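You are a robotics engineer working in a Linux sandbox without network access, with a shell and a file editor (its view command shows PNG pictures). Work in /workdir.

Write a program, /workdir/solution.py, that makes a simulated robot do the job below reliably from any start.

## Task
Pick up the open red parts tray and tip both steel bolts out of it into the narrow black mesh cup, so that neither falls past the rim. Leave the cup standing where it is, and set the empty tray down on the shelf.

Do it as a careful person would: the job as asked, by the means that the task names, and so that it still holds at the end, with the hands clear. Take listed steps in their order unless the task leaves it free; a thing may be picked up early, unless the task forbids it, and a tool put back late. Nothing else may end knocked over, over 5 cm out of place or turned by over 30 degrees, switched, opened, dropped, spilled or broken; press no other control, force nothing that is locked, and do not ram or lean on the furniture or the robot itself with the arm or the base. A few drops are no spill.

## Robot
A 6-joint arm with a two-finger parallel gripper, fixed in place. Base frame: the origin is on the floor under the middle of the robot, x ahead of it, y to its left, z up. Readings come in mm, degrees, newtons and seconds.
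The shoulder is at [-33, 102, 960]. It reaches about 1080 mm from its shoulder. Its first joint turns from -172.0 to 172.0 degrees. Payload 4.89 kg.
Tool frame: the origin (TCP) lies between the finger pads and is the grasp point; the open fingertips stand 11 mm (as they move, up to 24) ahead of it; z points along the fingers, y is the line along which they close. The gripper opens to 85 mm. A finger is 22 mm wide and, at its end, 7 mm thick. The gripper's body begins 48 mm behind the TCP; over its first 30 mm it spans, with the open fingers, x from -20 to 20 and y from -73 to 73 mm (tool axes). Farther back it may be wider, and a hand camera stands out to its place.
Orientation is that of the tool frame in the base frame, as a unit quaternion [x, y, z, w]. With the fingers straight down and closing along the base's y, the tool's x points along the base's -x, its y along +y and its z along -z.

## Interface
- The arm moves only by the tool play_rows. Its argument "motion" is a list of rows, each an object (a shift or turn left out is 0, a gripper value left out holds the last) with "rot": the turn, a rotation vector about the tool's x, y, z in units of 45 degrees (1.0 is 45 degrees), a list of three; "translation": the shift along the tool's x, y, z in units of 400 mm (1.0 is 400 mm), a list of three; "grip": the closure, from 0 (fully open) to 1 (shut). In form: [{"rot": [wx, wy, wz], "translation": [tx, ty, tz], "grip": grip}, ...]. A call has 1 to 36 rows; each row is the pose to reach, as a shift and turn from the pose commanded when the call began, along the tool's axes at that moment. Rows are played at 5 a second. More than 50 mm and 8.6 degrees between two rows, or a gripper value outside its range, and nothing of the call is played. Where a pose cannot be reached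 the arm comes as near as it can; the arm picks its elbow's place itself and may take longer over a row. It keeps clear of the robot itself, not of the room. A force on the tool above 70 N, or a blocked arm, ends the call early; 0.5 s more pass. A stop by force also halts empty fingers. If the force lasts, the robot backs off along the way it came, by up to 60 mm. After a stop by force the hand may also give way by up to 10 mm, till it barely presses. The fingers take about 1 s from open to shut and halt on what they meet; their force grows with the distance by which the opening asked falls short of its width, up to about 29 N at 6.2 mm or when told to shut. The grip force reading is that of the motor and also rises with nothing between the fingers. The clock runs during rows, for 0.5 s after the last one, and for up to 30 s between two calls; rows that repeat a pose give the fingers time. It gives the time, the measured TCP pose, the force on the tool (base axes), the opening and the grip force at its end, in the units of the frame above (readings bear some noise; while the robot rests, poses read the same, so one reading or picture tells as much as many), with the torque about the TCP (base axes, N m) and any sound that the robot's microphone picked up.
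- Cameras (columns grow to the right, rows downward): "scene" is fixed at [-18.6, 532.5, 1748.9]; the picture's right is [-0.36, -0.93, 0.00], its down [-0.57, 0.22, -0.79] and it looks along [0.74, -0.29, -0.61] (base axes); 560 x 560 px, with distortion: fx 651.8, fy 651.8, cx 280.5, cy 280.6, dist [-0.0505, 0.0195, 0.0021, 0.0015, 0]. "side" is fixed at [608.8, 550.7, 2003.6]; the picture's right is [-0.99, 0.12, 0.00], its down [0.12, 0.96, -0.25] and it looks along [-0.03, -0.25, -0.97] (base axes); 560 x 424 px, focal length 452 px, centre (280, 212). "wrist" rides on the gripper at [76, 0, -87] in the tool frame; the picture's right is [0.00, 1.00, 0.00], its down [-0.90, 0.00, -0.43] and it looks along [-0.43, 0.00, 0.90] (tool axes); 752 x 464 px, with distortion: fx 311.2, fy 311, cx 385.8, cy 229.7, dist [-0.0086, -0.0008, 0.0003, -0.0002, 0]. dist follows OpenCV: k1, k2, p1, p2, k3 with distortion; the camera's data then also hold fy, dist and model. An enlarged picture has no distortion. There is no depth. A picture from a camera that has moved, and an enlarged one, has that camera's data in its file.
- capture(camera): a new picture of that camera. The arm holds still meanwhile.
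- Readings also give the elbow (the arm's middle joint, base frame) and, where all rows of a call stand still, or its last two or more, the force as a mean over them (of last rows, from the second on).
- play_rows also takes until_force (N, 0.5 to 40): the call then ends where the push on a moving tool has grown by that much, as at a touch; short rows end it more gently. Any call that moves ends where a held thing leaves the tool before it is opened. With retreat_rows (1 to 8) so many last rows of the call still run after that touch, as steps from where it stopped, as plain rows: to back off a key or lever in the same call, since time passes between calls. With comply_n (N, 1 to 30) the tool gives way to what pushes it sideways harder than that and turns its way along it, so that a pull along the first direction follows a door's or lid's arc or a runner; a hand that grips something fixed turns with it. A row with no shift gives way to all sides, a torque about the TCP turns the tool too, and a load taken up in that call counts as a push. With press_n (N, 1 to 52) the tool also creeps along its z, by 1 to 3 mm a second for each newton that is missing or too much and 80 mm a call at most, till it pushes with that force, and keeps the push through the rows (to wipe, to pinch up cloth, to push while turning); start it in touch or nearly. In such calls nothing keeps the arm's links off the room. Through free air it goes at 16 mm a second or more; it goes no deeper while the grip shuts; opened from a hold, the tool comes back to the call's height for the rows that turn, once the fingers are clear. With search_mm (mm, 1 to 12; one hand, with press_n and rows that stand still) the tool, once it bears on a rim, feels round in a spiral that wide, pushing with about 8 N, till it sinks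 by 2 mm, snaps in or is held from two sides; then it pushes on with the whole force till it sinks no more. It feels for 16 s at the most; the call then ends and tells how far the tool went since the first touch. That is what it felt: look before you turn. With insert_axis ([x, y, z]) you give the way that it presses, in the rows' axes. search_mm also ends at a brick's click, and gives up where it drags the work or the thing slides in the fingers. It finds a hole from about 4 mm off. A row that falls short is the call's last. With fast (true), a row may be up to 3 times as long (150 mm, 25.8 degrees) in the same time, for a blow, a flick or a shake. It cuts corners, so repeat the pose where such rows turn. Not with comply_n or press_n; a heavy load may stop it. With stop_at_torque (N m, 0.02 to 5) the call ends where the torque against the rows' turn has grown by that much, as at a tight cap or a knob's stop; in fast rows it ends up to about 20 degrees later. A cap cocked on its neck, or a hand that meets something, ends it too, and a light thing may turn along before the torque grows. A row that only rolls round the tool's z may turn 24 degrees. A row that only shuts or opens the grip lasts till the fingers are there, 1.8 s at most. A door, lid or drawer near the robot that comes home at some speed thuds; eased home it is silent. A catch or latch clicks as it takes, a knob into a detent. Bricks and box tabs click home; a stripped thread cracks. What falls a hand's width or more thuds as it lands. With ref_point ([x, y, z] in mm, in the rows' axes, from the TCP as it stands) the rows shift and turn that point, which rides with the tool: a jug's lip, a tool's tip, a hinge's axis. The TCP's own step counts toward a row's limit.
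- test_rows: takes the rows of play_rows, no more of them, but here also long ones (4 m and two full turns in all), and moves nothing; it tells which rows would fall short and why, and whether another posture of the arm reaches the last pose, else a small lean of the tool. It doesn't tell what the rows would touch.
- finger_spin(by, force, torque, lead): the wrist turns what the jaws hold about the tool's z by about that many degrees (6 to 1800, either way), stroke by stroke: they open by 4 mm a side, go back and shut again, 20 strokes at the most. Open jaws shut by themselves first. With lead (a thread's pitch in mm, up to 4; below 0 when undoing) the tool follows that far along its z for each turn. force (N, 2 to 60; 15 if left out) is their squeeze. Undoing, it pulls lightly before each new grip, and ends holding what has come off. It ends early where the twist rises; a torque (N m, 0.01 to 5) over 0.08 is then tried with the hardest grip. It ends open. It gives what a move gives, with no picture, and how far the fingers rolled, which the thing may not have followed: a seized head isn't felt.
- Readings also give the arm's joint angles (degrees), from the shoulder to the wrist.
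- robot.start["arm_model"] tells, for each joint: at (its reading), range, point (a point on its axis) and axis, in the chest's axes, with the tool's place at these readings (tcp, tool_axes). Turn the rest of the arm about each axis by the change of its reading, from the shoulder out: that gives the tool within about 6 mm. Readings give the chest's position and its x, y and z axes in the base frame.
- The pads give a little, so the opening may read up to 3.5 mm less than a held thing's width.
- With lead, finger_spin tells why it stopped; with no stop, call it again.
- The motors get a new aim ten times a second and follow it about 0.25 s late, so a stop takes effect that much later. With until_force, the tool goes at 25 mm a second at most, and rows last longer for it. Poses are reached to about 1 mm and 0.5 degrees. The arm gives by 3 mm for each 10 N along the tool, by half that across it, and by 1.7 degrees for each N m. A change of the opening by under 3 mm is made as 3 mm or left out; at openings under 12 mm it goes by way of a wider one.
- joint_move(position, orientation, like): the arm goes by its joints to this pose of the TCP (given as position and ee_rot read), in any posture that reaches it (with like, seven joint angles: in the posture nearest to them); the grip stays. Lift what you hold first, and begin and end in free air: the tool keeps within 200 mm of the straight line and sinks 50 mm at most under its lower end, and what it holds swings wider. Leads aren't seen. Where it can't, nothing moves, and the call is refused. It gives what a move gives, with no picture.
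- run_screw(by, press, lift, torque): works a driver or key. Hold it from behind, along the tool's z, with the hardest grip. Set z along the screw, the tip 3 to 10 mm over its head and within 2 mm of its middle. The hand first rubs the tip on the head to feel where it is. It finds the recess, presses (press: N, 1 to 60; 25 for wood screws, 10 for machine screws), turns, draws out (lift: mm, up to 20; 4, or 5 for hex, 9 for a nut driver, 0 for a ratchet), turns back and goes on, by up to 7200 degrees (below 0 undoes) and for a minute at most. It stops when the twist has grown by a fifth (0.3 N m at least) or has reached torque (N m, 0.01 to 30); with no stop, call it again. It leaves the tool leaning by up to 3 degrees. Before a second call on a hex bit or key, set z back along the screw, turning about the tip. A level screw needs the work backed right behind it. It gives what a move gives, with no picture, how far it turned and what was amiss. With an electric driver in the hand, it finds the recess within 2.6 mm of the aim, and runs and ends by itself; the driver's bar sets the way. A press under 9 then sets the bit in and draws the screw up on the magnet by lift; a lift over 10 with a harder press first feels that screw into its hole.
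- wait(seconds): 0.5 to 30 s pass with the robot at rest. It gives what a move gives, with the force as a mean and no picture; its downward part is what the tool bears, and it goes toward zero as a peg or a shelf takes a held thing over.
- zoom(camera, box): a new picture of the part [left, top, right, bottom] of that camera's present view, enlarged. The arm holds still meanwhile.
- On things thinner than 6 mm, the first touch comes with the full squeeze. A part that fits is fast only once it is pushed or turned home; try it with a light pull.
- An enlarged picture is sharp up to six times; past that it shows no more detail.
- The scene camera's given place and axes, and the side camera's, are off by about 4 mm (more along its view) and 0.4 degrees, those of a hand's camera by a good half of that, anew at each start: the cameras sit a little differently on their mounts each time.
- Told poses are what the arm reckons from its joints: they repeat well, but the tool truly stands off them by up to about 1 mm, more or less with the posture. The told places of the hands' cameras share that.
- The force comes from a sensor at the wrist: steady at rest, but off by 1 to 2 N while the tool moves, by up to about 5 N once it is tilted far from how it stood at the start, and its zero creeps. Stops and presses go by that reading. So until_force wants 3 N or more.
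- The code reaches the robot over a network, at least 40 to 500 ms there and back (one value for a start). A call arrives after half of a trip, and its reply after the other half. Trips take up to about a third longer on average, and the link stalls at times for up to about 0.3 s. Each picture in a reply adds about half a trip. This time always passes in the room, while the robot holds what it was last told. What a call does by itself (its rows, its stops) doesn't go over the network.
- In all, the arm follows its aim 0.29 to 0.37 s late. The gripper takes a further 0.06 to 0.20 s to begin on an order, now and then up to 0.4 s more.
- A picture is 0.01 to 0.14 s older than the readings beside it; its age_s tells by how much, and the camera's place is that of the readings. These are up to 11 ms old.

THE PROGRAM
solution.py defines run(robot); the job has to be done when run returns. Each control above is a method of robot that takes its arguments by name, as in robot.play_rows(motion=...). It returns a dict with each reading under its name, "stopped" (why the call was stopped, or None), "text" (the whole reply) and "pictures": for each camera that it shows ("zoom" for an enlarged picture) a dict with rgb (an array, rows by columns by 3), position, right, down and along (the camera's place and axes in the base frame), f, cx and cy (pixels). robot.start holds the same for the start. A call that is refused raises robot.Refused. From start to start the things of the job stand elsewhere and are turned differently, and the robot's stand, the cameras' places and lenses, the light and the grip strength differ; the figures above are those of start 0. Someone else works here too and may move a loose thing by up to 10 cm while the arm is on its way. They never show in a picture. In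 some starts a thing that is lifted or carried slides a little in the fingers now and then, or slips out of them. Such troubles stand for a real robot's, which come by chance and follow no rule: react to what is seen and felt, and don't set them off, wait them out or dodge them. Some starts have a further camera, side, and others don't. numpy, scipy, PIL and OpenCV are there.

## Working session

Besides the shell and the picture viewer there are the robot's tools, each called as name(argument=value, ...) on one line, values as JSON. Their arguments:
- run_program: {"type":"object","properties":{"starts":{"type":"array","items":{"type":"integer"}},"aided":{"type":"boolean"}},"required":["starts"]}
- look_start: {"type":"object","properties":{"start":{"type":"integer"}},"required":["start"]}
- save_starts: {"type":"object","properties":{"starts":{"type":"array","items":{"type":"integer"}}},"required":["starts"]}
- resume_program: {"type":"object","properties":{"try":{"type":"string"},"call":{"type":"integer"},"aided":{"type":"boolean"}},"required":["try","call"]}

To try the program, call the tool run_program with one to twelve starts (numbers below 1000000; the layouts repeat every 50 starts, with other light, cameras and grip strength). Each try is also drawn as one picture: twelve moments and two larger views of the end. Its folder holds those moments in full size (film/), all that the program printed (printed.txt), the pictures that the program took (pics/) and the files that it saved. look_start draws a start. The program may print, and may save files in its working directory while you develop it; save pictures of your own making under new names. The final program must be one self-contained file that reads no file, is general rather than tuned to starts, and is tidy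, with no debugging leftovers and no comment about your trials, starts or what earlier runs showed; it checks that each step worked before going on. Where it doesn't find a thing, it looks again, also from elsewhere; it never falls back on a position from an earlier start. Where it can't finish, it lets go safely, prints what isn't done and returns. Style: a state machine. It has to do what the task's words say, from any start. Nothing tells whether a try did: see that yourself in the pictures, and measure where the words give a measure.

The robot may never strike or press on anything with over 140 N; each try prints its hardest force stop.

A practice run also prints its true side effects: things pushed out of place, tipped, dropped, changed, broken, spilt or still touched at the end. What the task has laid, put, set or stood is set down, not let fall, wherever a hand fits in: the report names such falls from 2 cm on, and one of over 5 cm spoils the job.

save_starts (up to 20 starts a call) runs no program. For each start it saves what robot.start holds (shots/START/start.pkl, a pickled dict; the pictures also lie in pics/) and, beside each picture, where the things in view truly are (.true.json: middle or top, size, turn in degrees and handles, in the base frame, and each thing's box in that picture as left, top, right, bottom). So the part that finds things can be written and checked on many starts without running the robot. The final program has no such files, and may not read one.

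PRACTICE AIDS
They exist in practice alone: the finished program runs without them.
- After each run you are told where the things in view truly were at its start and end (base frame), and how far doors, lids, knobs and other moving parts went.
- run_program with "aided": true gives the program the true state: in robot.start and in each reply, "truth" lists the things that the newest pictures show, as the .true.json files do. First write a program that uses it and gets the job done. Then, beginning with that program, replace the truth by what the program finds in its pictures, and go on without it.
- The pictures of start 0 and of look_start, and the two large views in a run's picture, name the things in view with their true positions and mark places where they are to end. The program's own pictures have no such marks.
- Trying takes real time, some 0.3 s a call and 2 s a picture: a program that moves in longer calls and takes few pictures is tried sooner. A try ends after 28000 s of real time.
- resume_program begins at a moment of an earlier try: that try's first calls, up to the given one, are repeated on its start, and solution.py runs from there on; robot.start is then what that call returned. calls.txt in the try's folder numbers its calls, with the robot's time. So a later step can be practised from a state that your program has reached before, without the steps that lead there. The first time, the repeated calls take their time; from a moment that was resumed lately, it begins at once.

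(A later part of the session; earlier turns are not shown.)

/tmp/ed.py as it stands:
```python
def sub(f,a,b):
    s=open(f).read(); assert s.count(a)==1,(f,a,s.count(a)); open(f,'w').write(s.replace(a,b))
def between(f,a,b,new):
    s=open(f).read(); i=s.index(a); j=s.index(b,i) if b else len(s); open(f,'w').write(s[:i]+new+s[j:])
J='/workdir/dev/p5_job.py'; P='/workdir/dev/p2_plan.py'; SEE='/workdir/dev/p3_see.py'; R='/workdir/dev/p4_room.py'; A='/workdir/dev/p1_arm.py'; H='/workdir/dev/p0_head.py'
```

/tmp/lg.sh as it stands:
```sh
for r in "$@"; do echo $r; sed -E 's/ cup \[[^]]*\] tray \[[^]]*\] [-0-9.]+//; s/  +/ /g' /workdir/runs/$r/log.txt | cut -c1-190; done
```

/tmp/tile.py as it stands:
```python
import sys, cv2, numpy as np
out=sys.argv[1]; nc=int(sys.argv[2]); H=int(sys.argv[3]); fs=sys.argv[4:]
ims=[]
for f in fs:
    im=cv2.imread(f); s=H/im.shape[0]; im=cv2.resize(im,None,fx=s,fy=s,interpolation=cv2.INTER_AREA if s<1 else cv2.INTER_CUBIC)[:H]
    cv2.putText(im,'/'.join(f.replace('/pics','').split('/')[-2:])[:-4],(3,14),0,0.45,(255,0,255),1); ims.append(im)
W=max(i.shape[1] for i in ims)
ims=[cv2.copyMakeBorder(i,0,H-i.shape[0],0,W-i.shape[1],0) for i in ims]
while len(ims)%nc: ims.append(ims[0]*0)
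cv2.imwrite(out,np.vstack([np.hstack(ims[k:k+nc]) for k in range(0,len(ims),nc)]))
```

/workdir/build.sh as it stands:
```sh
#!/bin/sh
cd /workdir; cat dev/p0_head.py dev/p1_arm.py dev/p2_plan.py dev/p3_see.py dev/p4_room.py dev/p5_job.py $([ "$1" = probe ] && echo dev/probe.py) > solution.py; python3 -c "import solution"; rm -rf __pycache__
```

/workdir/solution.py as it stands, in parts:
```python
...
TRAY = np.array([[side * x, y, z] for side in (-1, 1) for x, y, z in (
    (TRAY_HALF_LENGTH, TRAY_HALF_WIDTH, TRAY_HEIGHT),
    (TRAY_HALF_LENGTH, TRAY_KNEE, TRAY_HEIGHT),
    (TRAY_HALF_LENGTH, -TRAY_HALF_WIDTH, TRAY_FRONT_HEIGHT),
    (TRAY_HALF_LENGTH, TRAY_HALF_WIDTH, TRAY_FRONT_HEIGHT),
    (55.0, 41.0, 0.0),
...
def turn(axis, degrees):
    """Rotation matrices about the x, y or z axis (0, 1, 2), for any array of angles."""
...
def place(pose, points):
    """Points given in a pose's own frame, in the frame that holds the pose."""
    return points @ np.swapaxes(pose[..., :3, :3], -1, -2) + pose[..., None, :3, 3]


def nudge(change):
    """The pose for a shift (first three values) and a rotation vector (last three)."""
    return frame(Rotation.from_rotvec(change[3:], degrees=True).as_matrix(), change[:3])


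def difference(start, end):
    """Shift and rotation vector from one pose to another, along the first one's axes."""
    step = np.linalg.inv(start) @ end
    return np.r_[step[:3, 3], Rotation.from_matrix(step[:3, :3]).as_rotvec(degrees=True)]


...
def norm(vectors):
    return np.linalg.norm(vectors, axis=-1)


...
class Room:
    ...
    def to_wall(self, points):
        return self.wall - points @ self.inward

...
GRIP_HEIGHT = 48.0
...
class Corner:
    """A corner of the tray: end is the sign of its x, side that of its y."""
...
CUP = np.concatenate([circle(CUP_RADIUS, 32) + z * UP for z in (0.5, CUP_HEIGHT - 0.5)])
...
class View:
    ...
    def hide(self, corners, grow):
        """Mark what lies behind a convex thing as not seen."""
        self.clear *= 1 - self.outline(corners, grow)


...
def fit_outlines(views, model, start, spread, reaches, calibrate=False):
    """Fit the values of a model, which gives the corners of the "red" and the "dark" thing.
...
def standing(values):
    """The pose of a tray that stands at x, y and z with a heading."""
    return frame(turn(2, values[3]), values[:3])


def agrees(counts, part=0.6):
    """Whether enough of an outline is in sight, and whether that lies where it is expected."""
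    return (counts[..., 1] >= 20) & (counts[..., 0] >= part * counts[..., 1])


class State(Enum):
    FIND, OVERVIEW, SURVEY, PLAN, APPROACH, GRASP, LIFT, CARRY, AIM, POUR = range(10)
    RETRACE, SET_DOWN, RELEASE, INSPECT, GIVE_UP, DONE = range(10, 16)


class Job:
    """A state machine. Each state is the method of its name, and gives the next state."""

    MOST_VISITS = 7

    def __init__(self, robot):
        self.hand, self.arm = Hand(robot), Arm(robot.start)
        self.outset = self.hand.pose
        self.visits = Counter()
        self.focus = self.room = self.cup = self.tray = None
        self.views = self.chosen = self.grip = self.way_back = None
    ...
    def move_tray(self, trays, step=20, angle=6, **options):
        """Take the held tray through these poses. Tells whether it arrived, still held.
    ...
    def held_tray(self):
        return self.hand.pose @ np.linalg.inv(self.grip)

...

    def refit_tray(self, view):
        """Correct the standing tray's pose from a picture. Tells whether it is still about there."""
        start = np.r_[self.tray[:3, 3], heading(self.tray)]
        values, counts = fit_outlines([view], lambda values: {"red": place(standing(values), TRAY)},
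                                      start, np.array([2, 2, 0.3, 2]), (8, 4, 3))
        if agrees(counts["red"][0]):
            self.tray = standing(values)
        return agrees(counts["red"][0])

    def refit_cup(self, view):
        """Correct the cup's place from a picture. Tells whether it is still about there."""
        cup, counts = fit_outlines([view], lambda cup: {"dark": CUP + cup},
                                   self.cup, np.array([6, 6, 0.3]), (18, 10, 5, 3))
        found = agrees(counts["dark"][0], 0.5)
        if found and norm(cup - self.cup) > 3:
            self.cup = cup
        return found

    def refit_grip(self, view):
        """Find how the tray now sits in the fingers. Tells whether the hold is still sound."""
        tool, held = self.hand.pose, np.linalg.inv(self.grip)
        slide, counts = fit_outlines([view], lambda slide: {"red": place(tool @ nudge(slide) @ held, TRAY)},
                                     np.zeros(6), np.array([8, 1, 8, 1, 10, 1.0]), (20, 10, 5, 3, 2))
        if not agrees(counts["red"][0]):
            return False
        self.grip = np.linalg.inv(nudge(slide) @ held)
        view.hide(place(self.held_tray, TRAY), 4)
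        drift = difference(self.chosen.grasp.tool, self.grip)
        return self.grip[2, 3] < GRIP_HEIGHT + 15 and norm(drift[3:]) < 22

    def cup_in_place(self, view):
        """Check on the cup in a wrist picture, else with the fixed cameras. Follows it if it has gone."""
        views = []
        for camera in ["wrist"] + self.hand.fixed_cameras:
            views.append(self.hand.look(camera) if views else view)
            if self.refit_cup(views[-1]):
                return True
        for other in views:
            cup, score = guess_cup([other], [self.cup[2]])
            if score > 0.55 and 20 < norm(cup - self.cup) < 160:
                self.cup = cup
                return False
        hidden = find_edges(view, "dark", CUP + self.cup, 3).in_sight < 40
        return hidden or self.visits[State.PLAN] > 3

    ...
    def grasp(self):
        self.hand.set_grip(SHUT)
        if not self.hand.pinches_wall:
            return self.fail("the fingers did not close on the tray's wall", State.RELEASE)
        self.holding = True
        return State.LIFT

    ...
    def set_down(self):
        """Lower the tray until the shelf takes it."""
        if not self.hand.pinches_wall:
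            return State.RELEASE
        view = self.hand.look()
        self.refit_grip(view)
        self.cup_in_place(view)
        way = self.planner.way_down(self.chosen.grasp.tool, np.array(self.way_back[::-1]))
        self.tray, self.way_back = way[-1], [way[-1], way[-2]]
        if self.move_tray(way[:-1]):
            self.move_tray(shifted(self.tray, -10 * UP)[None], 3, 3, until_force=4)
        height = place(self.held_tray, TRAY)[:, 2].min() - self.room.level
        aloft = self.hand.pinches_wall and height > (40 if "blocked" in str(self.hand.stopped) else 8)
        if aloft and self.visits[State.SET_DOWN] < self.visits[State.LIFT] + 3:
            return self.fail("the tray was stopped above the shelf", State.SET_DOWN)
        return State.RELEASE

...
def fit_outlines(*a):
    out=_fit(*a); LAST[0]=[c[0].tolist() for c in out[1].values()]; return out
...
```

run_program(starts=[67,55,61,63,64,66,68,69,107,112,117,118])

```text
start 67: the program ran to its end; ended at 104 s after 56 calls; force stops 0; side effects: none; picture: runs/015_start67/film.png
truly, at the start (base frame, mm): red parts tray middle [628.0, 367.0, 944.0], turned -65.0 degrees; pen pot middle [791.0, 305.0, 967.0], turned 113.0 degrees; medium hex bolt middle [630.0, 368.0, 929.0], turned -68.0 degrees; short hex bolt middle [638.0, 335.0, 929.0], turned 108.0 degrees
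truly, at the end (base frame, mm): red parts tray middle [628.0, 367.0, 944.0], turned -65.0 degrees; pen pot middle [789.0, 306.0, 967.0], turned 114.0 degrees; medium hex bolt middle [796.0, 313.0, 929.0], turned 56.0 degrees; short hex bolt middle [777.0, 292.0, 929.0], turned -144.0 degrees; rivet set box middle [637.0, 572.0, 1018.0], turned -45.0 degrees; short hammer middle [494.0, 482.0, 935.0], turned -45.0 degrees; bit case snap lid middle [530.0, 580.0, 969.0], turned to -0.0 degrees (shut 0.0, open 100.0); red bit case middle [531.0, 581.0, 941.0], turned -45.0 degrees; hand wheel middle [594.0, 184.0, 835.0], turned to 0.0 degrees (shut 0.0, open 360.0); long measuring tape middle [388.0, 609.0, 950.0], turned 35.0 degrees
truly, parts that move: bit case snap lid turns from 0 (shut) to 100 (open) degrees: -0 at the start, -0 to -0 on the way, -0 at the end; hand wheel turns from 0 (shut) to 360 (open) degrees: 0 at the start, 0 to 0 on the way, 0 at the end
plan 1.6 -1 -1 b140 at[ 0.  41.1] z[-0.8  0.  -0.6] cam0.8
Done: the bolts lie in the standing cup and the tray stands empty on the shelf.

start 55: the program ran to its end; ended at 141 s after 55 calls; force stops 0; side effects: none; picture: runs/015_start55/film.png
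truly, at the start (base frame, mm): red parts tray middle [565.0, 491.0, 944.0], turned -136.0 degrees; pen pot middle [660.0, 342.0, 967.0], turned -167.0 degrees; medium hex bolt middle [566.0, 490.0, 929.0], turned -139.0 degrees; short hex bolt middle [538.0, 472.0, 929.0], turned 37.0 degrees
truly, at the end (base frame, mm): red parts tray middle [566.0, 491.0, 944.0], turned -137.0 degrees; pen pot middle [661.0, 342.0, 967.0], turned -167.0 degrees; medium hex bolt middle [659.0, 327.0, 929.0], turned 102.0 degrees; short hex bolt middle [644.0, 353.0, 929.0], turned -67.0 degrees; rivet set box middle [566.0, 643.0, 1018.0], turned -45.0 degrees; bit case snap lid middle [459.0, 650.0, 969.0], turned to -0.0 degrees (shut 0.0, open 100.0); short hammer middle [423.0, 553.0, 935.0], turned -45.0 degrees; red bit case middle [460.0, 652.0, 941.0], turned -45.0 degrees; hand wheel middle [523.0, 255.0, 835.0], turned to 0.0 degrees (shut 0.0, open 360.0); long measuring tape middle [318.0, 679.0, 950.0], turned 35.0 degrees
truly, parts that move: bit case snap lid turns from 0 (shut) to 100 (open) degrees: -0 at the start, -0 to -0 on the way, -0 at the end; hand wheel turns from 0 (shut) to 360 (open) degrees: 0 at the start, 0 to 0 on the way, 0 at the end
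plan 0.2 -1 1 b300 at[56.2 10.5] z[ 0.   0.3 -1. ] cam0.3
Done: the bolts lie in the standing cup and the tray stands empty on the shelf.

start 61: the program ran to its end; ended at 93 s after 52 calls; force stops 0; side effects: none; picture: runs/015_start61/film.png
truly, at the start (base frame, mm): red parts tray middle [695.0, 404.0, 944.0], turned -99.0 degrees; pen pot middle [905.0, 289.0, 967.0], turned 152.0 degrees; medium hex bolt middle [696.0, 404.0, 929.0], turned -102.0 degrees; short hex bolt middle [685.0, 372.0, 929.0], turned 75.0 degrees
truly, at the end (base frame, mm): red parts tray middle [695.0, 405.0, 944.0], turned -99.0 degrees; pen pot middle [900.0, 287.0, 967.0], turned 152.0 degrees; medium hex bolt middle [894.0, 295.0, 929.0], turned -76.0 degrees; short hex bolt middle [918.0, 289.0, 935.0], turned -21.0 degrees; rivet set box middle [602.0, 607.0, 1018.0], turned -45.0 degrees; bit case snap lid middle [494.0, 615.0, 969.0], turned to -0.0 degrees (shut 0.0, open 100.0); short hammer middle [458.0, 518.0, 935.0], turned -45.0 degrees; hand wheel middle [559.0, 219.0, 835.0], turned to 0.0 degrees (shut 0.0, open 360.0); red bit case middle [496.0, 617.0, 941.0], turned -45.0 degrees
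truly, parts that move: bit case snap lid turns from 0 (shut) to 100 (open) degrees: -0 at the start, -0 to -0 on the way, -0 at the end; hand wheel turns from 0 (shut) to 360 (open) degrees: 0 at the start, 0 to 0 on the way, 0 at the end
plan 1.0 -1 -1 b140 at[ 0.  41.1] z[-0.8  0.  -0.6] cam0.8
Done: the bolts lie in the standing cup and the tray stands empty on the shelf.

start 63: the program ran to its end; ended at 207 s after 87 calls; force stops 0; side effects: none; picture: runs/015_start63/film.png
truly, at the start (base frame, mm): red parts tray middle [666.0, 446.0, 944.0], turned 73.0 degrees; pen pot middle [750.0, 301.0, 967.0], turned 94.0 degrees; medium hex bolt middle [665.0, 446.0, 929.0], turned 70.0 degrees; short hex bolt middle [681.0, 476.0, 929.0], turned -114.0 degrees
truly, at the end (base frame, mm): red parts tray middle [691.0, 458.0, 944.0], turned 95.0 degrees; pen pot middle [750.0, 300.0, 967.0], turned 96.0 degrees; medium hex bolt middle [757.0, 283.0, 929.0], turned 131.0 degrees; short hex bolt middle [751.0, 311.0, 929.0], turned 89.0 degrees; rivet set box middle [637.0, 643.0, 1018.0], turned -45.0 degrees; bit case snap lid middle [530.0, 650.0, 969.0], turned to -0.0 degrees (shut 0.0, open 100.0); short hammer middle [494.0, 553.0, 935.0], turned -45.0 degrees; red bit case middle [531.0, 652.0, 941.0], turned -45.0 degrees; hand wheel middle [594.0, 255.0, 835.0], turned to 0.0 degrees (shut 0.0, open 360.0)
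truly, parts that move: bit case snap lid turns from 0 (shut) to 100 (open) degrees: -0 at the start, -0 to -0 on the way, -0 at the end; hand wheel turns from 0 (shut) to 360 (open) degrees: 0 at the start, 0 to 0 on the way, 0 at the end
plan 0.6 1 -1 b270 at[-56.2   6. ] z[-0.  -0.5 -0.9] cam0.5
the tray has slipped in the fingers; next: set_down
plan 0.6 1 -1 b270 at[-56.2   6. ] z[-0.  -0.5 -0.9] cam0.5
the tray slipped or met something on the way back; next: set_down
Done: the bolts lie in the standing cup and the tray stands empty on the shelf.

start 64: the program ran to its end; ended at 128 s after 52 calls; force stops 0; side effects: none; picture: runs/015_start64/film.png
truly, at the start (base frame, mm): red parts tray middle [652.0, 407.0, 944.0], turned 105.0 degrees; pen pot middle [831.0, 239.0, 967.0], turned 117.0 degrees; medium hex bolt middle [651.0, 407.0, 929.0], turned 102.0 degrees; short hex bolt middle [649.0, 440.0, 929.0], turned -82.0 degrees
truly, at the end (base frame, mm): red parts tray middle [654.0, 407.0, 944.0], turned 105.0 degrees; pen pot middle [831.0, 240.0, 967.0], turned 117.0 degrees; medium hex bolt middle [852.0, 241.0, 947.0], turned 59.0 degrees; short hex bolt middle [827.0, 246.0, 929.0], turned 20.0 degrees; hand wheel middle [558.0, 290.0, 835.0], turned to 0.0 degrees (shut 0.0, open 360.0); rivet set box middle [602.0, 678.0, 1018.0], turned -45.0 degrees; short hammer middle [458.0, 588.0, 935.0], turned -45.0 degrees; bit case snap lid middle [494.0, 686.0, 969.0], turned to -0.0 degrees (shut 0.0, open 100.0)
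truly, parts that move: bit case snap lid turns from 0 (shut) to 100 (open) degrees: -0 at the start, -0 to -0 on the way, -0 at the end; hand wheel turns from 0 (shut) to 360 (open) degrees: 0 at the start, 0 to 0 on the way, 0 at the end
plan 1.3 -1 -1 b260 at[56.2  2. ] z[-0.  -0.8 -0.6] cam0.8
Done: the bolts lie in the standing cup and the tray stands empty on the shelf.

start 66: the program ran to its end; ended at 129 s after 54 calls; force stops 0; side effects: none; picture: runs/015_start66/film.png
truly, at the start (base frame, mm): red parts tray middle [840.0, 481.0, 944.0], turned 42.0 degrees; pen pot middle [890.0, 325.0, 967.0], turned -128.0 degrees; medium hex bolt middle [839.0, 482.0, 929.0], turned 39.0 degrees; short hex bolt middle [868.0, 499.0, 929.0], turned -144.0 degrees
truly, at the end (base frame, mm): red parts tray middle [840.0, 481.0, 944.0], turned 43.0 degrees; pen pot middle [890.0, 327.0, 967.0], turned -132.0 degrees; medium hex bolt middle [904.0, 326.0, 929.0], turned -4.0 degrees; short hex bolt middle [880.0, 346.0, 935.0], turned -57.0 degrees; rivet set box middle [673.0, 678.0, 1018.0], turned -45.0 degrees; hand wheel middle [629.0, 290.0, 835.0], turned to 0.0 degrees (shut 0.0, open 360.0); bit case snap lid middle [565.0, 686.0, 969.0], turned to -0.0 degrees (shut 0.0, open 100.0); short hammer middle [529.0, 588.0, 935.0], turned -45.0 degrees; red bit case middle [567.0, 687.0, 941.0], turned -45.0 degrees
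truly, parts that move: bit case snap lid turns from 0 (shut) to 100 (open) degrees: -0 at the start, -0 to -0 on the way, -0 at the end; hand wheel turns from 0 (shut) to 360 (open) degrees: 0 at the start, 0 to 0 on the way, 0 at the end
plan 10.2 1 -1 b190 at[ 0.  41.1] z[ 0.8  0.  -0.6] cam-0.8
Done: the bolts lie in the standing cup and the tray stands empty on the shelf.

start 68: the program ran to its end; ended at 109 s after 53 calls; force stops 0; side effects: none; picture: runs/015_start68/film.png
truly, at the start (base frame, mm): red parts tray middle [580.0, 409.0, 944.0], turned 5.0 degrees; pen pot middle [829.0, 270.0, 967.0], turned 153.0 degrees; medium hex bolt middle [580.0, 410.0, 929.0], turned 2.0 degrees; short hex bolt middle [613.0, 407.0, 929.0], turned 178.0 degrees
truly, at the end (base frame, mm): red parts tray middle [580.0, 409.0, 944.0], turned 5.0 degrees; pen pot middle [828.0, 266.0, 967.0], turned 154.0 degrees; medium hex bolt middle [823.0, 264.0, 929.0], turned 39.0 degrees; short hex bolt middle [844.0, 278.0, 929.0], turned -158.0 degrees; rivet set box middle [566.0, 643.0, 1018.0], turned -45.0 degrees; short hammer middle [423.0, 553.0, 935.0], turned -45.0 degrees; hand wheel middle [523.0, 255.0, 835.0], turned to 0.0 degrees (shut 0.0, open 360.0); bit case snap lid middle [459.0, 650.0, 969.0], turned to -0.0 degrees (shut 0.0, open 100.0); red bit case middle [460.0, 652.0, 941.0], turned -45.0 degrees
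truly, parts that move: bit case snap lid turns from 0 (shut) to 100 (open) degrees: -0 at the start, -0 to -0 on the way, -0 at the end; hand wheel turns from 0 (shut) to 360 (open) degrees: 0 at the start, 0 to 0 on the way, 0 at the end
plan 0.0 -1 1 b140 at[56.2  7. ] z[ 0.   0.8 -0.6] cam0.8
Done: the bolts lie in the standing cup and the tray stands empty on the shelf.

start 69: the program ran to its end; ended at 122 s after 62 calls; force stops 0; side effects: none; picture: runs/015_start69/film.png
truly, at the start (base frame, mm): red parts tray middle [691.0, 468.0, 944.0], turned -42.0 degrees; pen pot middle [907.0, 243.0, 967.0], turned 42.0 degrees; medium hex bolt middle [692.0, 469.0, 929.0], turned -45.0 degrees; short hex bolt middle [712.0, 442.0, 929.0], turned 132.0 degrees
truly, at the end (base frame, mm): red parts tray middle [696.0, 462.0, 944.0], turned -42.0 degrees; pen pot middle [912.0, 242.0, 967.0], turned 40.0 degrees; medium hex bolt middle [919.0, 241.0, 929.0], turned -115.0 degrees; short hex bolt middle [901.0, 231.0, 929.0], turned 63.0 degrees; rivet set box middle [673.0, 607.0, 1018.0], turned -45.0 degrees; bit case snap lid middle [565.0, 615.0, 969.0], turned to -0.0 degrees (shut 0.0, open 100.0); short hammer middle [529.0, 518.0, 935.0], turned -45.0 degrees; red bit case middle [566.0, 617.0, 941.0], turned -45.0 degrees; hand wheel middle [629.0, 219.0, 835.0], turned to 0.0 degrees (shut 0.0, open 360.0); long measuring tape middle [424.0, 644.0, 950.0], turned 35.0 degrees
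truly, parts that move: bit case snap lid turns from 0 (shut) to 100 (open) degrees: -0 at the start, -0 to -0 on the way, -0 at the end; hand wheel turns from 0 (shut) to 360 (open) degrees: 0 at the start, 0 to 0 on the way, 0 at the end
plan 0.2 -1 1 b120 at[56.2  7. ] z[ 0.   0.8 -0.6] cam0.8
Done: the bolts lie in the standing cup and the tray stands empty on the shelf.

start 107: the program ran to its end; ended at 130 s after 61 calls; force stops 0; side effects: none; picture: runs/015_start107/film.png
truly, at the start (base frame, mm): red parts tray middle [700.0, 417.0, 944.0], turned -134.0 degrees; pen pot middle [834.0, 321.0, 967.0], turned -147.0 degrees; medium hex bolt middle [701.0, 416.0, 929.0], turned -137.0 degrees; short hex bolt middle [673.0, 397.0, 929.0], turned 39.0 degrees
truly, at the end (base frame, mm): red parts tray middle [699.0, 418.0, 944.0], turned -134.0 degrees; pen pot middle [830.0, 322.0, 967.0], turned -147.0 degrees; medium hex bolt middle [813.0, 318.0, 929.0], turned 31.0 degrees; short hex bolt middle [838.0, 315.0, 929.0], turned -176.0 degrees; rivet set box middle [637.0, 643.0, 1018.0], turned -45.0 degrees; hand wheel middle [594.0, 255.0, 835.0], turned to 0.0 degrees (shut 0.0, open 360.0); short hammer middle [494.0, 553.0, 935.0], turned -45.0 degrees; bit case snap lid middle [530.0, 650.0, 969.0], turned to -0.0 degrees (shut 0.0, open 100.0); red bit case middle [531.0, 652.0, 941.0], turned -45.0 degrees
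truly, parts that move: bit case snap lid turns from 0 (shut) to 100 (open) degrees: -0 at the start, -0 to -0 on the way, -0 at the end; hand wheel turns from 0 (shut) to 360 (open) degrees: 0 at the start, 0 to 0 on the way, 0 at the end
plan 0.3 -1 -1 b130 at[ 0.  41.1] z[-0.8  0.  -0.6] cam0.8
Done: the bolts lie in the standing cup and the tray stands empty on the shelf.

start 112: the program ran to its end; ended at 104 s after 52 calls; force stops 0; side effects: none; picture: runs/015_start112/film.png
truly, at the start (base frame, mm): red parts tray middle [738.0, 447.0, 944.0], turned 151.0 degrees; pen pot middle [879.0, 478.0, 967.0], turned -161.0 degrees; medium hex bolt middle [737.0, 446.0, 929.0], turned 148.0 degrees; short hex bolt middle [712.0, 468.0, 929.0], turned -36.0 degrees
truly, at the end (base frame, mm): red parts tray middle [738.0, 447.0, 944.0], turned 151.0 degrees; pen pot middle [878.0, 473.0, 967.0], turned -159.0 degrees; medium hex bolt middle [888.0, 458.0, 929.0], turned -50.0 degrees; short hex bolt middle [869.0, 487.0, 929.0], turned 114.0 degrees; rivet set box middle [672.0, 678.0, 1018.0], turned -45.0 degrees; hand wheel middle [629.0, 290.0, 835.0], turned to 0.0 degrees (shut 0.0, open 360.0); short hammer middle [529.0, 588.0, 935.0], turned -45.0 degrees; bit case snap lid middle [565.0, 686.0, 969.0], turned to -0.0 degrees (shut 0.0, open 100.0); red bit case middle [566.0, 687.0, 941.0], turned -45.0 degrees
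truly, parts that move: bit case snap lid turns from 0 (shut) to 100 (open) degrees: -0 at the start, -0 to -0 on the way, -0 at the end; hand wheel turns from 0 (shut) to 360 (open) degrees: 0 at the start, 0 to 0 on the way, 0 at the end
plan 2.6 1 -1 b230 at[-56.2   2. ] z[-0.  -0.8 -0.6] cam0.8
Done: the bolts lie in the standing cup and the tray stands empty on the shelf.

start 117: the program ran to its end; ended at 104 s after 53 calls; force stops 0; side effects: none; picture: runs/015_start117/film.png
truly, at the start (base frame, mm): red parts tray middle [629.0, 367.0, 944.0], turned -65.0 degrees; pen pot middle [791.0, 305.0, 967.0], turned 113.0 degrees; medium hex bolt middle [630.0, 368.0, 929.0], turned -68.0 degrees; short hex bolt middle [638.0, 335.0, 929.0], turned 108.0 degrees
truly, at the end (base frame, mm): red parts tray middle [629.0, 367.0, 944.0], turned -66.0 degrees; pen pot middle [790.0, 304.0, 967.0], turned 113.0 degrees; medium hex bolt middle [789.0, 300.0, 947.0], turned -137.0 degrees; short hex bolt middle [765.0, 311.0, 945.0], turned 77.0 degrees; rivet set box middle [637.0, 572.0, 1018.0], turned -45.0 degrees; short hammer middle [494.0, 482.0, 935.0], turned -45.0 degrees; bit case snap lid middle [530.0, 580.0, 969.0], turned to -0.0 degrees (shut 0.0, open 100.0); red bit case middle [531.0, 581.0, 941.0], turned -45.0 degrees; hand wheel middle [594.0, 184.0, 835.0], turned to 0.0 degrees (shut 0.0, open 360.0); long measuring tape middle [389.0, 609.0, 950.0], turned 35.0 degrees
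truly, parts that move: bit case snap lid turns from 0 (shut) to 100 (open) degrees: -0 at the start, -0 to -0 on the way, -0 at the end; hand wheel turns from 0 (shut) to 360 (open) degrees: 0 at the start, 0 to 0 on the way, 0 at the end
plan 1.7 -1 -1 b140 at[ 0.  41.1] z[-0.8  0.  -0.6] cam0.8
Done: the bolts lie in the standing cup and the tray stands empty on the shelf.

start 118: the program ran to its end; ended at 114 s after 53 calls; force stops 0; side effects: none; picture: runs/015_start118/film.png
truly, at the start (base frame, mm): red parts tray middle [580.0, 409.0, 944.0], turned 5.0 degrees; pen pot middle [829.0, 270.0, 967.0], turned 153.0 degrees; medium hex bolt middle [580.0, 410.0, 929.0], turned 2.0 degrees; short hex bolt middle [613.0, 407.0, 929.0], turned 178.0 degrees
truly, at the end (base frame, mm): red parts tray middle [579.0, 409.0, 944.0], turned 5.0 degrees; pen pot middle [829.0, 271.0, 967.0], turned 152.0 degrees; medium hex bolt middle [827.0, 265.0, 935.0], turned 126.0 degrees; short hex bolt middle [838.0, 283.0, 929.0], turned -145.0 degrees; rivet set box middle [566.0, 643.0, 1018.0], turned -45.0 degrees; short hammer middle [423.0, 553.0, 935.0], turned -45.0 degrees; hand wheel middle [523.0, 255.0, 835.0], turned to 0.0 degrees (shut 0.0, open 360.0); bit case snap lid middle [459.0, 650.0, 969.0], turned to -0.0 degrees (shut 0.0, open 100.0); red bit case middle [460.0, 652.0, 941.0], turned -45.0 degrees
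truly, parts that move: bit case snap lid turns from 0 (shut) to 100 (open) degrees: -0 at the start, -0 to -0 on the way, -0 at the end; hand wheel turns from 0 (shut) to 360 (open) degrees: 0 at the start, 0 to 0 on the way, 0 at the end
plan 0.0 -1 1 b140 at[56.2  7. ] z[ 0.   0.8 -0.6] cam0.8
Done: the bolts lie in the standing cup and the tray stands empty on the shelf.
```

```bash
cd /workdir; cat > /tmp/sum.py <<'E'
import sys,re,glob
for f in sorted(glob.glob(f'/workdir/runs/{sys.argv[1]}*/log.txt')):
    o=f.split('/')[-2][9:]+': '
    for l in open(f):
        w=l.split()
        if w[0]=='refit_grip':
            d=[float(x) for x in re.findall(r'-?\d+\.\d*',l[l.rindex('['):])]; o+=f"g{'' if w[2]=='True' else '!'}({(d[0]**2+d[2]**2)**.5:.0f},{d[4]:.0f}) "
        elif w[0]=='refit_cup':
            c=[float(x) for x in re.findall(r'-?\d+\.\d*',l[l.rindex('['):])]; m=((c[0]-p[0])**2+(c[1]-p[1])**2)**.5; p=c
            o+=(w[1][:2].upper() if w[2]=='True' else w[1][:2])+(f'{m:.0f}' if m>.5 else '')+' '
        elif w[0]=='cup_in_place': o+='MOVED '
        elif w[0]=='heard': o+='*'
        elif w[0]=='stopped': o+='' if 'set_down' in l and 'force' in l else 'STOP '
        elif w[0]=='refit_tray': o+='' if w[2]=='True' else 'tray! '
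        else:
            m=re.search(r'cup \[([^]]*)\]',l)
            if m: p=[float(x) for x in m.group(1).split()]
            o+={'approach':'| ','aim':'| ','pour':'| ','survey':'S ','overview':'O ','release':'| '}.get(w[0],'')
    print(o)
E
python3 /tmp/sum.py 015
```

```text
107: O S WR | g(2,0) WR g(3,-2) WR | g(3,-3) WR g(3,-3) WR g(4,-3) WR g(4,-3) WR | g(2,-4) WR4 STOP | S WR 
112: O S WR | g(3,0) WR g(3,-0) wr SC | g(2,-0) WR g(2,-0) wr SC g(3,-0) WR6 g(3,-0) WR | g(3,0) WR | WR 
117: O S wr SC | g(1,0) wr SC g(0,0) WR | g(0,-0) WR g(1,0) WR g(0,0) WR *g(0,0) WR | g(0,0) wr SC | WR 
118: O S wr SC | g(2,-0) wr SC g(2,-0) WR | g(2,-0) WR g(1,-0) WR g(1,-0) WR *g(1,-0) WR | g(1,-1) wr SC | WR 
55: O S WR4 | g(0,-0) wr sc SI g(1,0) WR | g(7,0) WR g(0,-1) WR g(1,0) WR3 g(2,-0) WR | g(1,-0) WR3 | WR 
61: O S wr SC | g(2,1) wr SC g(2,1) WR | g(2,0) WR g(1,0) WR g(1,0) WR g(1,0) WR3 | g(1,0) WR | WR 
63: O S WR | g!(25,0) g!(25,0) WR | S WR | g(1,0) WR g(13,-2) WR | g(14,-2) WR3 g(14,-2) WR g(14,-2) WR g(14,-2) WR4 | *STOP | S WR 
64: O S WR | g(1,0) WR g(1,0) WR | g(0,-2) WR g(1,-3) WR g(1,-3) WR g(2,-3) WR4 | g(3,-1) WR4 | WR 
66: O S wr SC | g(1,-0) wr SC g(11,3) WR | g(11,3) WR g(10,3) WR *g(10,3) WR g(11,3) WR | g(12,3) wr SC | WR 
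67: O S wr sc SI | g(1,-0) wr sc SI g(0,-0) WR | g(1,-0) WR g(1,0) WR g(1,-0) WR g(1,0) WR | g(1,0) wr sc SI | WR 
68: O S wr SC | g(2,0) wr SC g(2,-0) WR | g(3,-0) WR g(2,-0) WR g(3,-0) WR g(3,-0) WR *| g(1,-0) wr SC4 | WR 
69: O S WR | g(1,-0) wr SC g(1,0) WR | g(2,0) WR g(2,0) WR g(2,0) WR *g(2,0) WR4 | g(4,-9) WR *STOP | S WR 
```

```bash
cd /workdir; for r in 63 69 107; do sh /tmp/lg.sh 015_start$r | sed -n '/^pour/,$p' | grep -v refit_cup; done; sh /tmp/lg.sh 015_start55 | sed -n '/^aim/,/^pour/p'; tail -22 runs/015_start63/calls.txt | head -9 | tr '\n' ';'; python3 /tmp/tile.py /tmp/t.png 4 330 runs/015_start63/film/0[6-9]* runs/015_start69/film/0[7-9]* runs/015_start69/film/10*; ls runs/015_start63/film runs/015_start69/film | tr '\n' ' '
```

```text
pour t=161.1 w=2.9 ff=37.2
heard thud in retrace 167.8
stopped in retrace 167.8 stopped in row 31: the held thing left the tool; the commanded pose is
retrace t=167.8 w=0.0 ff=33.2
set_down t=167.8 w=0.0 ff=33.2
release t=171.1 w=22.0 ff=0.1
survey t=197.1 w=22.0 ff=0.0 room 45.0 688 950 mount [ 1.3 0.8 -1.3 -0.2 0.3 -0.1]
 refit_tray wrist True [[139, 139]]
inspect t=206.6 w=22.0 ff=0.0
pour t=74.9 w=3.2 ff=32.1
retrace t=81.4 w=3.2 ff=32.3
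 refit_grip wrist True [[64, 86]] [ 0.3 -0.2 -4.2 0.9 -9.1 0.4]
heard thud in set_down 83.0
stopped in set_down 83.0 stopped in row 6: the held thing left the tool; the commanded pose is 
set_down t=83.0 w=0.0 ff=28.3
release t=85.9 w=22.0 ff=0.1
survey t=111.5 w=22.0 ff=0.1 room 45.1 687 949 mount [-1. 1.2 -4.1 0.1 0.1 0. ]
 refit_tray wrist True [[141, 141]]
inspect t=121.8 w=22.0 ff=0.0
pour t=80.1 w=3.3 ff=32.4
retrace t=85.0 w=3.3 ff=31.8
 refit_grip wrist True [[67, 73]] [ 1.4 -0.6 -1.6 0.9 -3.5 -0.1]
stopped in set_down 88.6 stopped in row 11: the held thing left the tool; the commanded pose is
set_down t=88.6 w=0.0 ff=29.9
release t=92.8 w=22.1 ff=0.2
survey t=119.4 w=22.1 ff=0.0 room 44.7 688 950 mount [ 1.5 2.3 -2.3 -0.1 0.1 0.3]
 refit_tray wrist True [[139, 140]]
inspect t=129.0 w=22.1 ff=0.1
aim t=85.4 w=3.2 ff=17.6
 refit_grip wrist True [[62, 91]] [ 7.2 -0.3 1.7 0.8 0.2 -0.3]
 refit_cup wrist True [[39, 44]] [660. 342.5 917. ]
 refit_grip wrist True [[88, 94]] [ 0.2 -0. -0.3 0.5 -0.6 -0.1]
 refit_cup wrist True [[27, 29]] [660. 342.5 917. ]
 refit_grip wrist True [[84, 94]] [-1.3 -0. -0.3 0.5 0.1 0.4]
 refit_cup wrist True [[27, 28]] [659.5 345.8 917. ]
 refit_grip wrist True [[85, 95]] [-1.9 0. 0.7 0.4 -0.3 0.4]
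 refit_cup wrist True [[33, 34]] [659.5 345.8 917. ]
pour t=106.5 w=3.2 ff=17.7
66 161.1 s play_rows;67 167.8 s play_rows;68 169.7 s play_rows;69 171.1 s play_rows;70 178.0 s play_rows;71 178.1 s capture;72 180.8 s play_rows;73 180.9 s capture;74 184.6 s play_rows;runs/015_start63/film: 00_0s.png 01_7s.png 02_25s.png 03_45s.png 04_64s.png 05_79s.png 06_98s.png 07_118s.png 08_141s.png 09_161s.png 10_192s.png 11_207s.png  runs/015_start69/film: 00_0s.png 01_10s.png 02_16s.png 03_28s.png 04_43s.png 05_57s.png 06_62s.png 07_75s.png 08_93s.png 09_106s.png 10_112s.png 11_122s.png 
```

View /tmp/t.png

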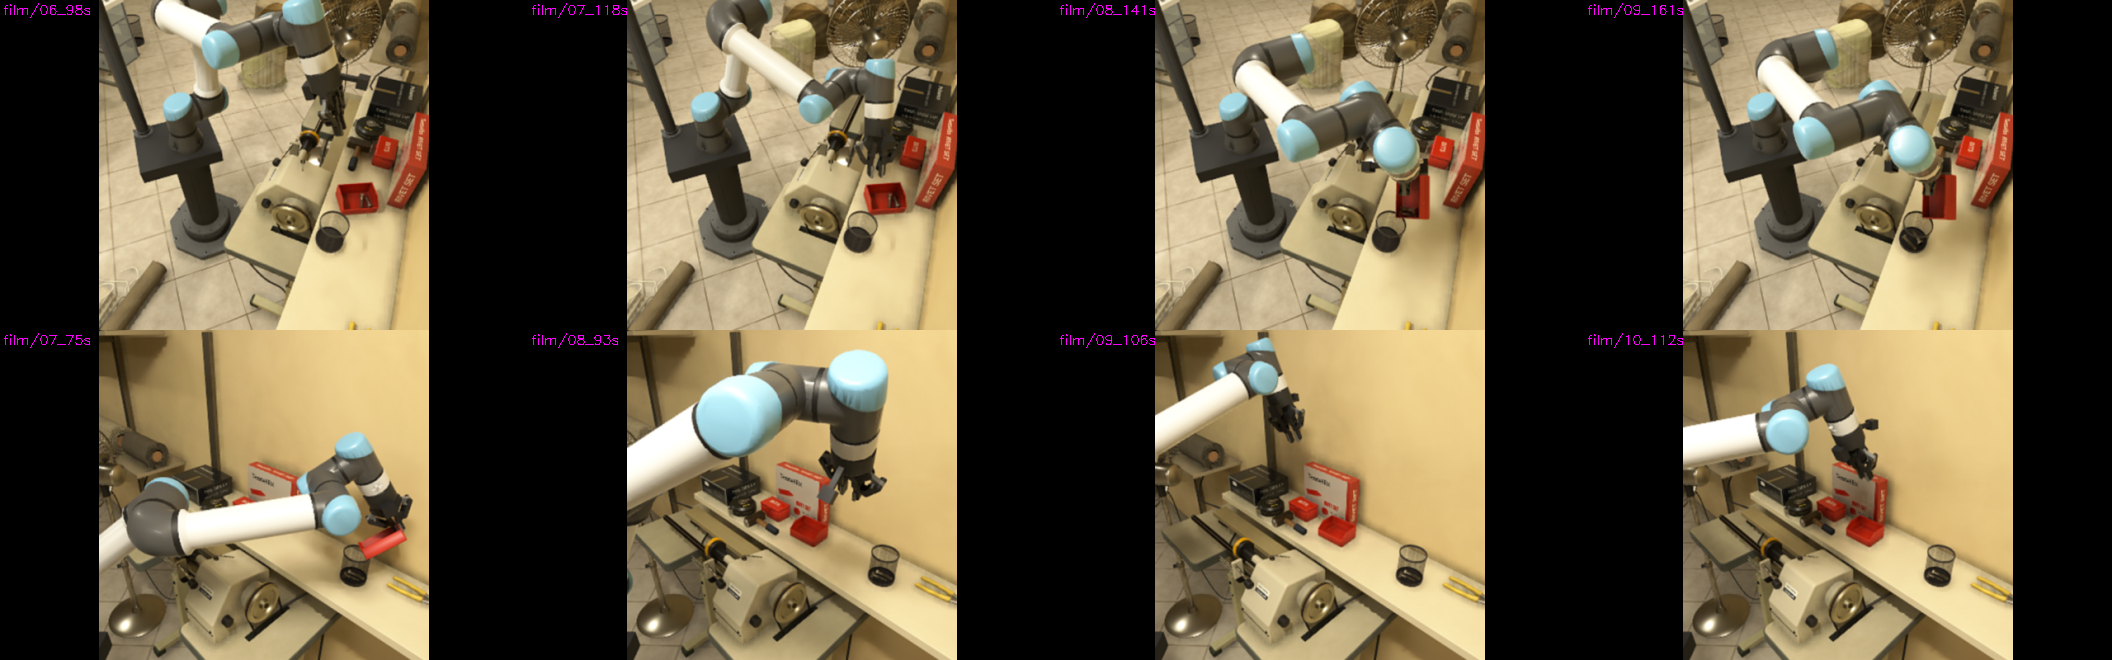

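```bash
cd /workdir; python3 - <<'E'
exec(open('/tmp/ed.py').read())
s=open(SEE).read()
s+='''

def agrees(counts, part=0.6):
    """Whether enough of an outline is in sight, and whether that lies where it is expected."""
    return (counts[..., 1] >= 20) & (counts[..., 0] >= part * counts[..., 1])


def track(view, look, model, spread, reach, part=0.6):
    """The small change that brings a model's outline onto a picture, or None if there is none.

    A wide search has to do clearly better than a narrow one.
    """
    fits = []
    for reaches, bonus in (((5, 3, 2), 1.1), ((reach, reach / 2, 5, 3, 2), 1.0)):
        change, counts = fit_outlines([view], lambda values: {look: model(values)},
                                      np.zeros(len(spread)), np.array(spread, float), reaches)
        if agrees(counts[look][0], part):
            fits.append((bonus * counts[look][0, 0], change))
    return max(fits, key=lambda fit: fit[0])[1] if fits else None
'''
open(SEE,'w').write(s)
between(J,'def agrees(','class State','')
between(J,'    def refit_tray(','    def cup_in_place','''    def refit_tray(self, view):
        """Correct the standing tray's pose from a picture. Tells whether it is still about there."""
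        change = track(view, "red", lambda change: place(self.tray @ standing(change), TRAY),
                       [2, 2, 0.3, 2], 12)
        if change is not None:
            self.tray = self.tray @ standing(change)
        return change is not None

    def refit_cup(self, view):
        """Correct the cup's place from a picture. Tells whether it is still about there."""
        shift = track(view, "dark", lambda shift: CUP + self.cup + shift, [6, 6, 0.3], 18, part=0.5)
        if shift is not None and norm(shift) > 3:
            self.cup = self.cup + shift
        return shift is not None

    def refit_grip(self, view):
        """Find how the tray now sits in the fingers. Tells whether the hold is still sound."""
        held = np.linalg.inv(self.grip)
        slide = track(view, "red", lambda slide: place(self.hand.pose @ nudge(slide) @ held, TRAY),
                      [8, 1, 8, 1, 10, 1], 20)
        if slide is None:
            return False
        self.grip = np.linalg.inv(nudge(slide) @ held)
        view.hide(place(self.held_tray, TRAY), 4)
        drift = difference(self.chosen.grasp.tool, self.grip)
        return self.grip[2, 3] < GRIP_HEIGHT + 15 and norm(drift[3:]) < 22

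''')
sub(J,'''        if self.move_tray(way[:-1]):
''','''        free_air = way[:-1][way[:-1, 2, 3] < self.held_tray[2, 3] + 10]
        if not len(free_air) or self.move_tray(free_air):
''')
E
./build.sh probe; cat > dev/offs.py <<'E'

OFF=np.zeros(2); _aim=Corner.aim; _pour=Job.pour; _hin=Job.hindrance
def aim(self,tilts):
    a,l=_aim(self,tilts); return a+OFF[0],l+OFF[1]*self.end*self.side
Corner.aim=aim
def pour(self):
    an=np.random.default_rng().integers(8)*45; OFF[:]=RAD*np.cos(np.radians(an)),RAD*np.sin(np.radians(an))
    Job.hindrance=lambda s:(_hin(s),None)[1]
    c0=np.array(self.hand.robot.truth['pen pot']['centre']); _pour(self); t=self.hand.robot.truth; c=np.array(t['pen pot']['centre'])
    ok=[int(norm(np.array(b['centre'])[:2]-c[:2])<36 and b['centre'][2]<1016) for k,b in t.items() if 'bolt' in k]
    l=f"OFF {RAD} {an} side {self.chosen.corner.side} {'B' if abs(self.chosen.grasp.tool[0,3])<50 else 'E'} wall {self.room.to_wall(self.cup):.0f} in {ok} cup moved {((c-c0)@turn(2,self.chosen.bearing))[:2]*[1,self.chosen.corner.end*self.chosen.corner.side]}"; print(l); self.hand.robot.lines.append(l)
    return State.DONE
Job.pour=pour
RAD=16
E
cat dev/offs.py >> solution.py; python3 -c "import solution"; rm -rf __pycache__
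```

```text
(no output)
```

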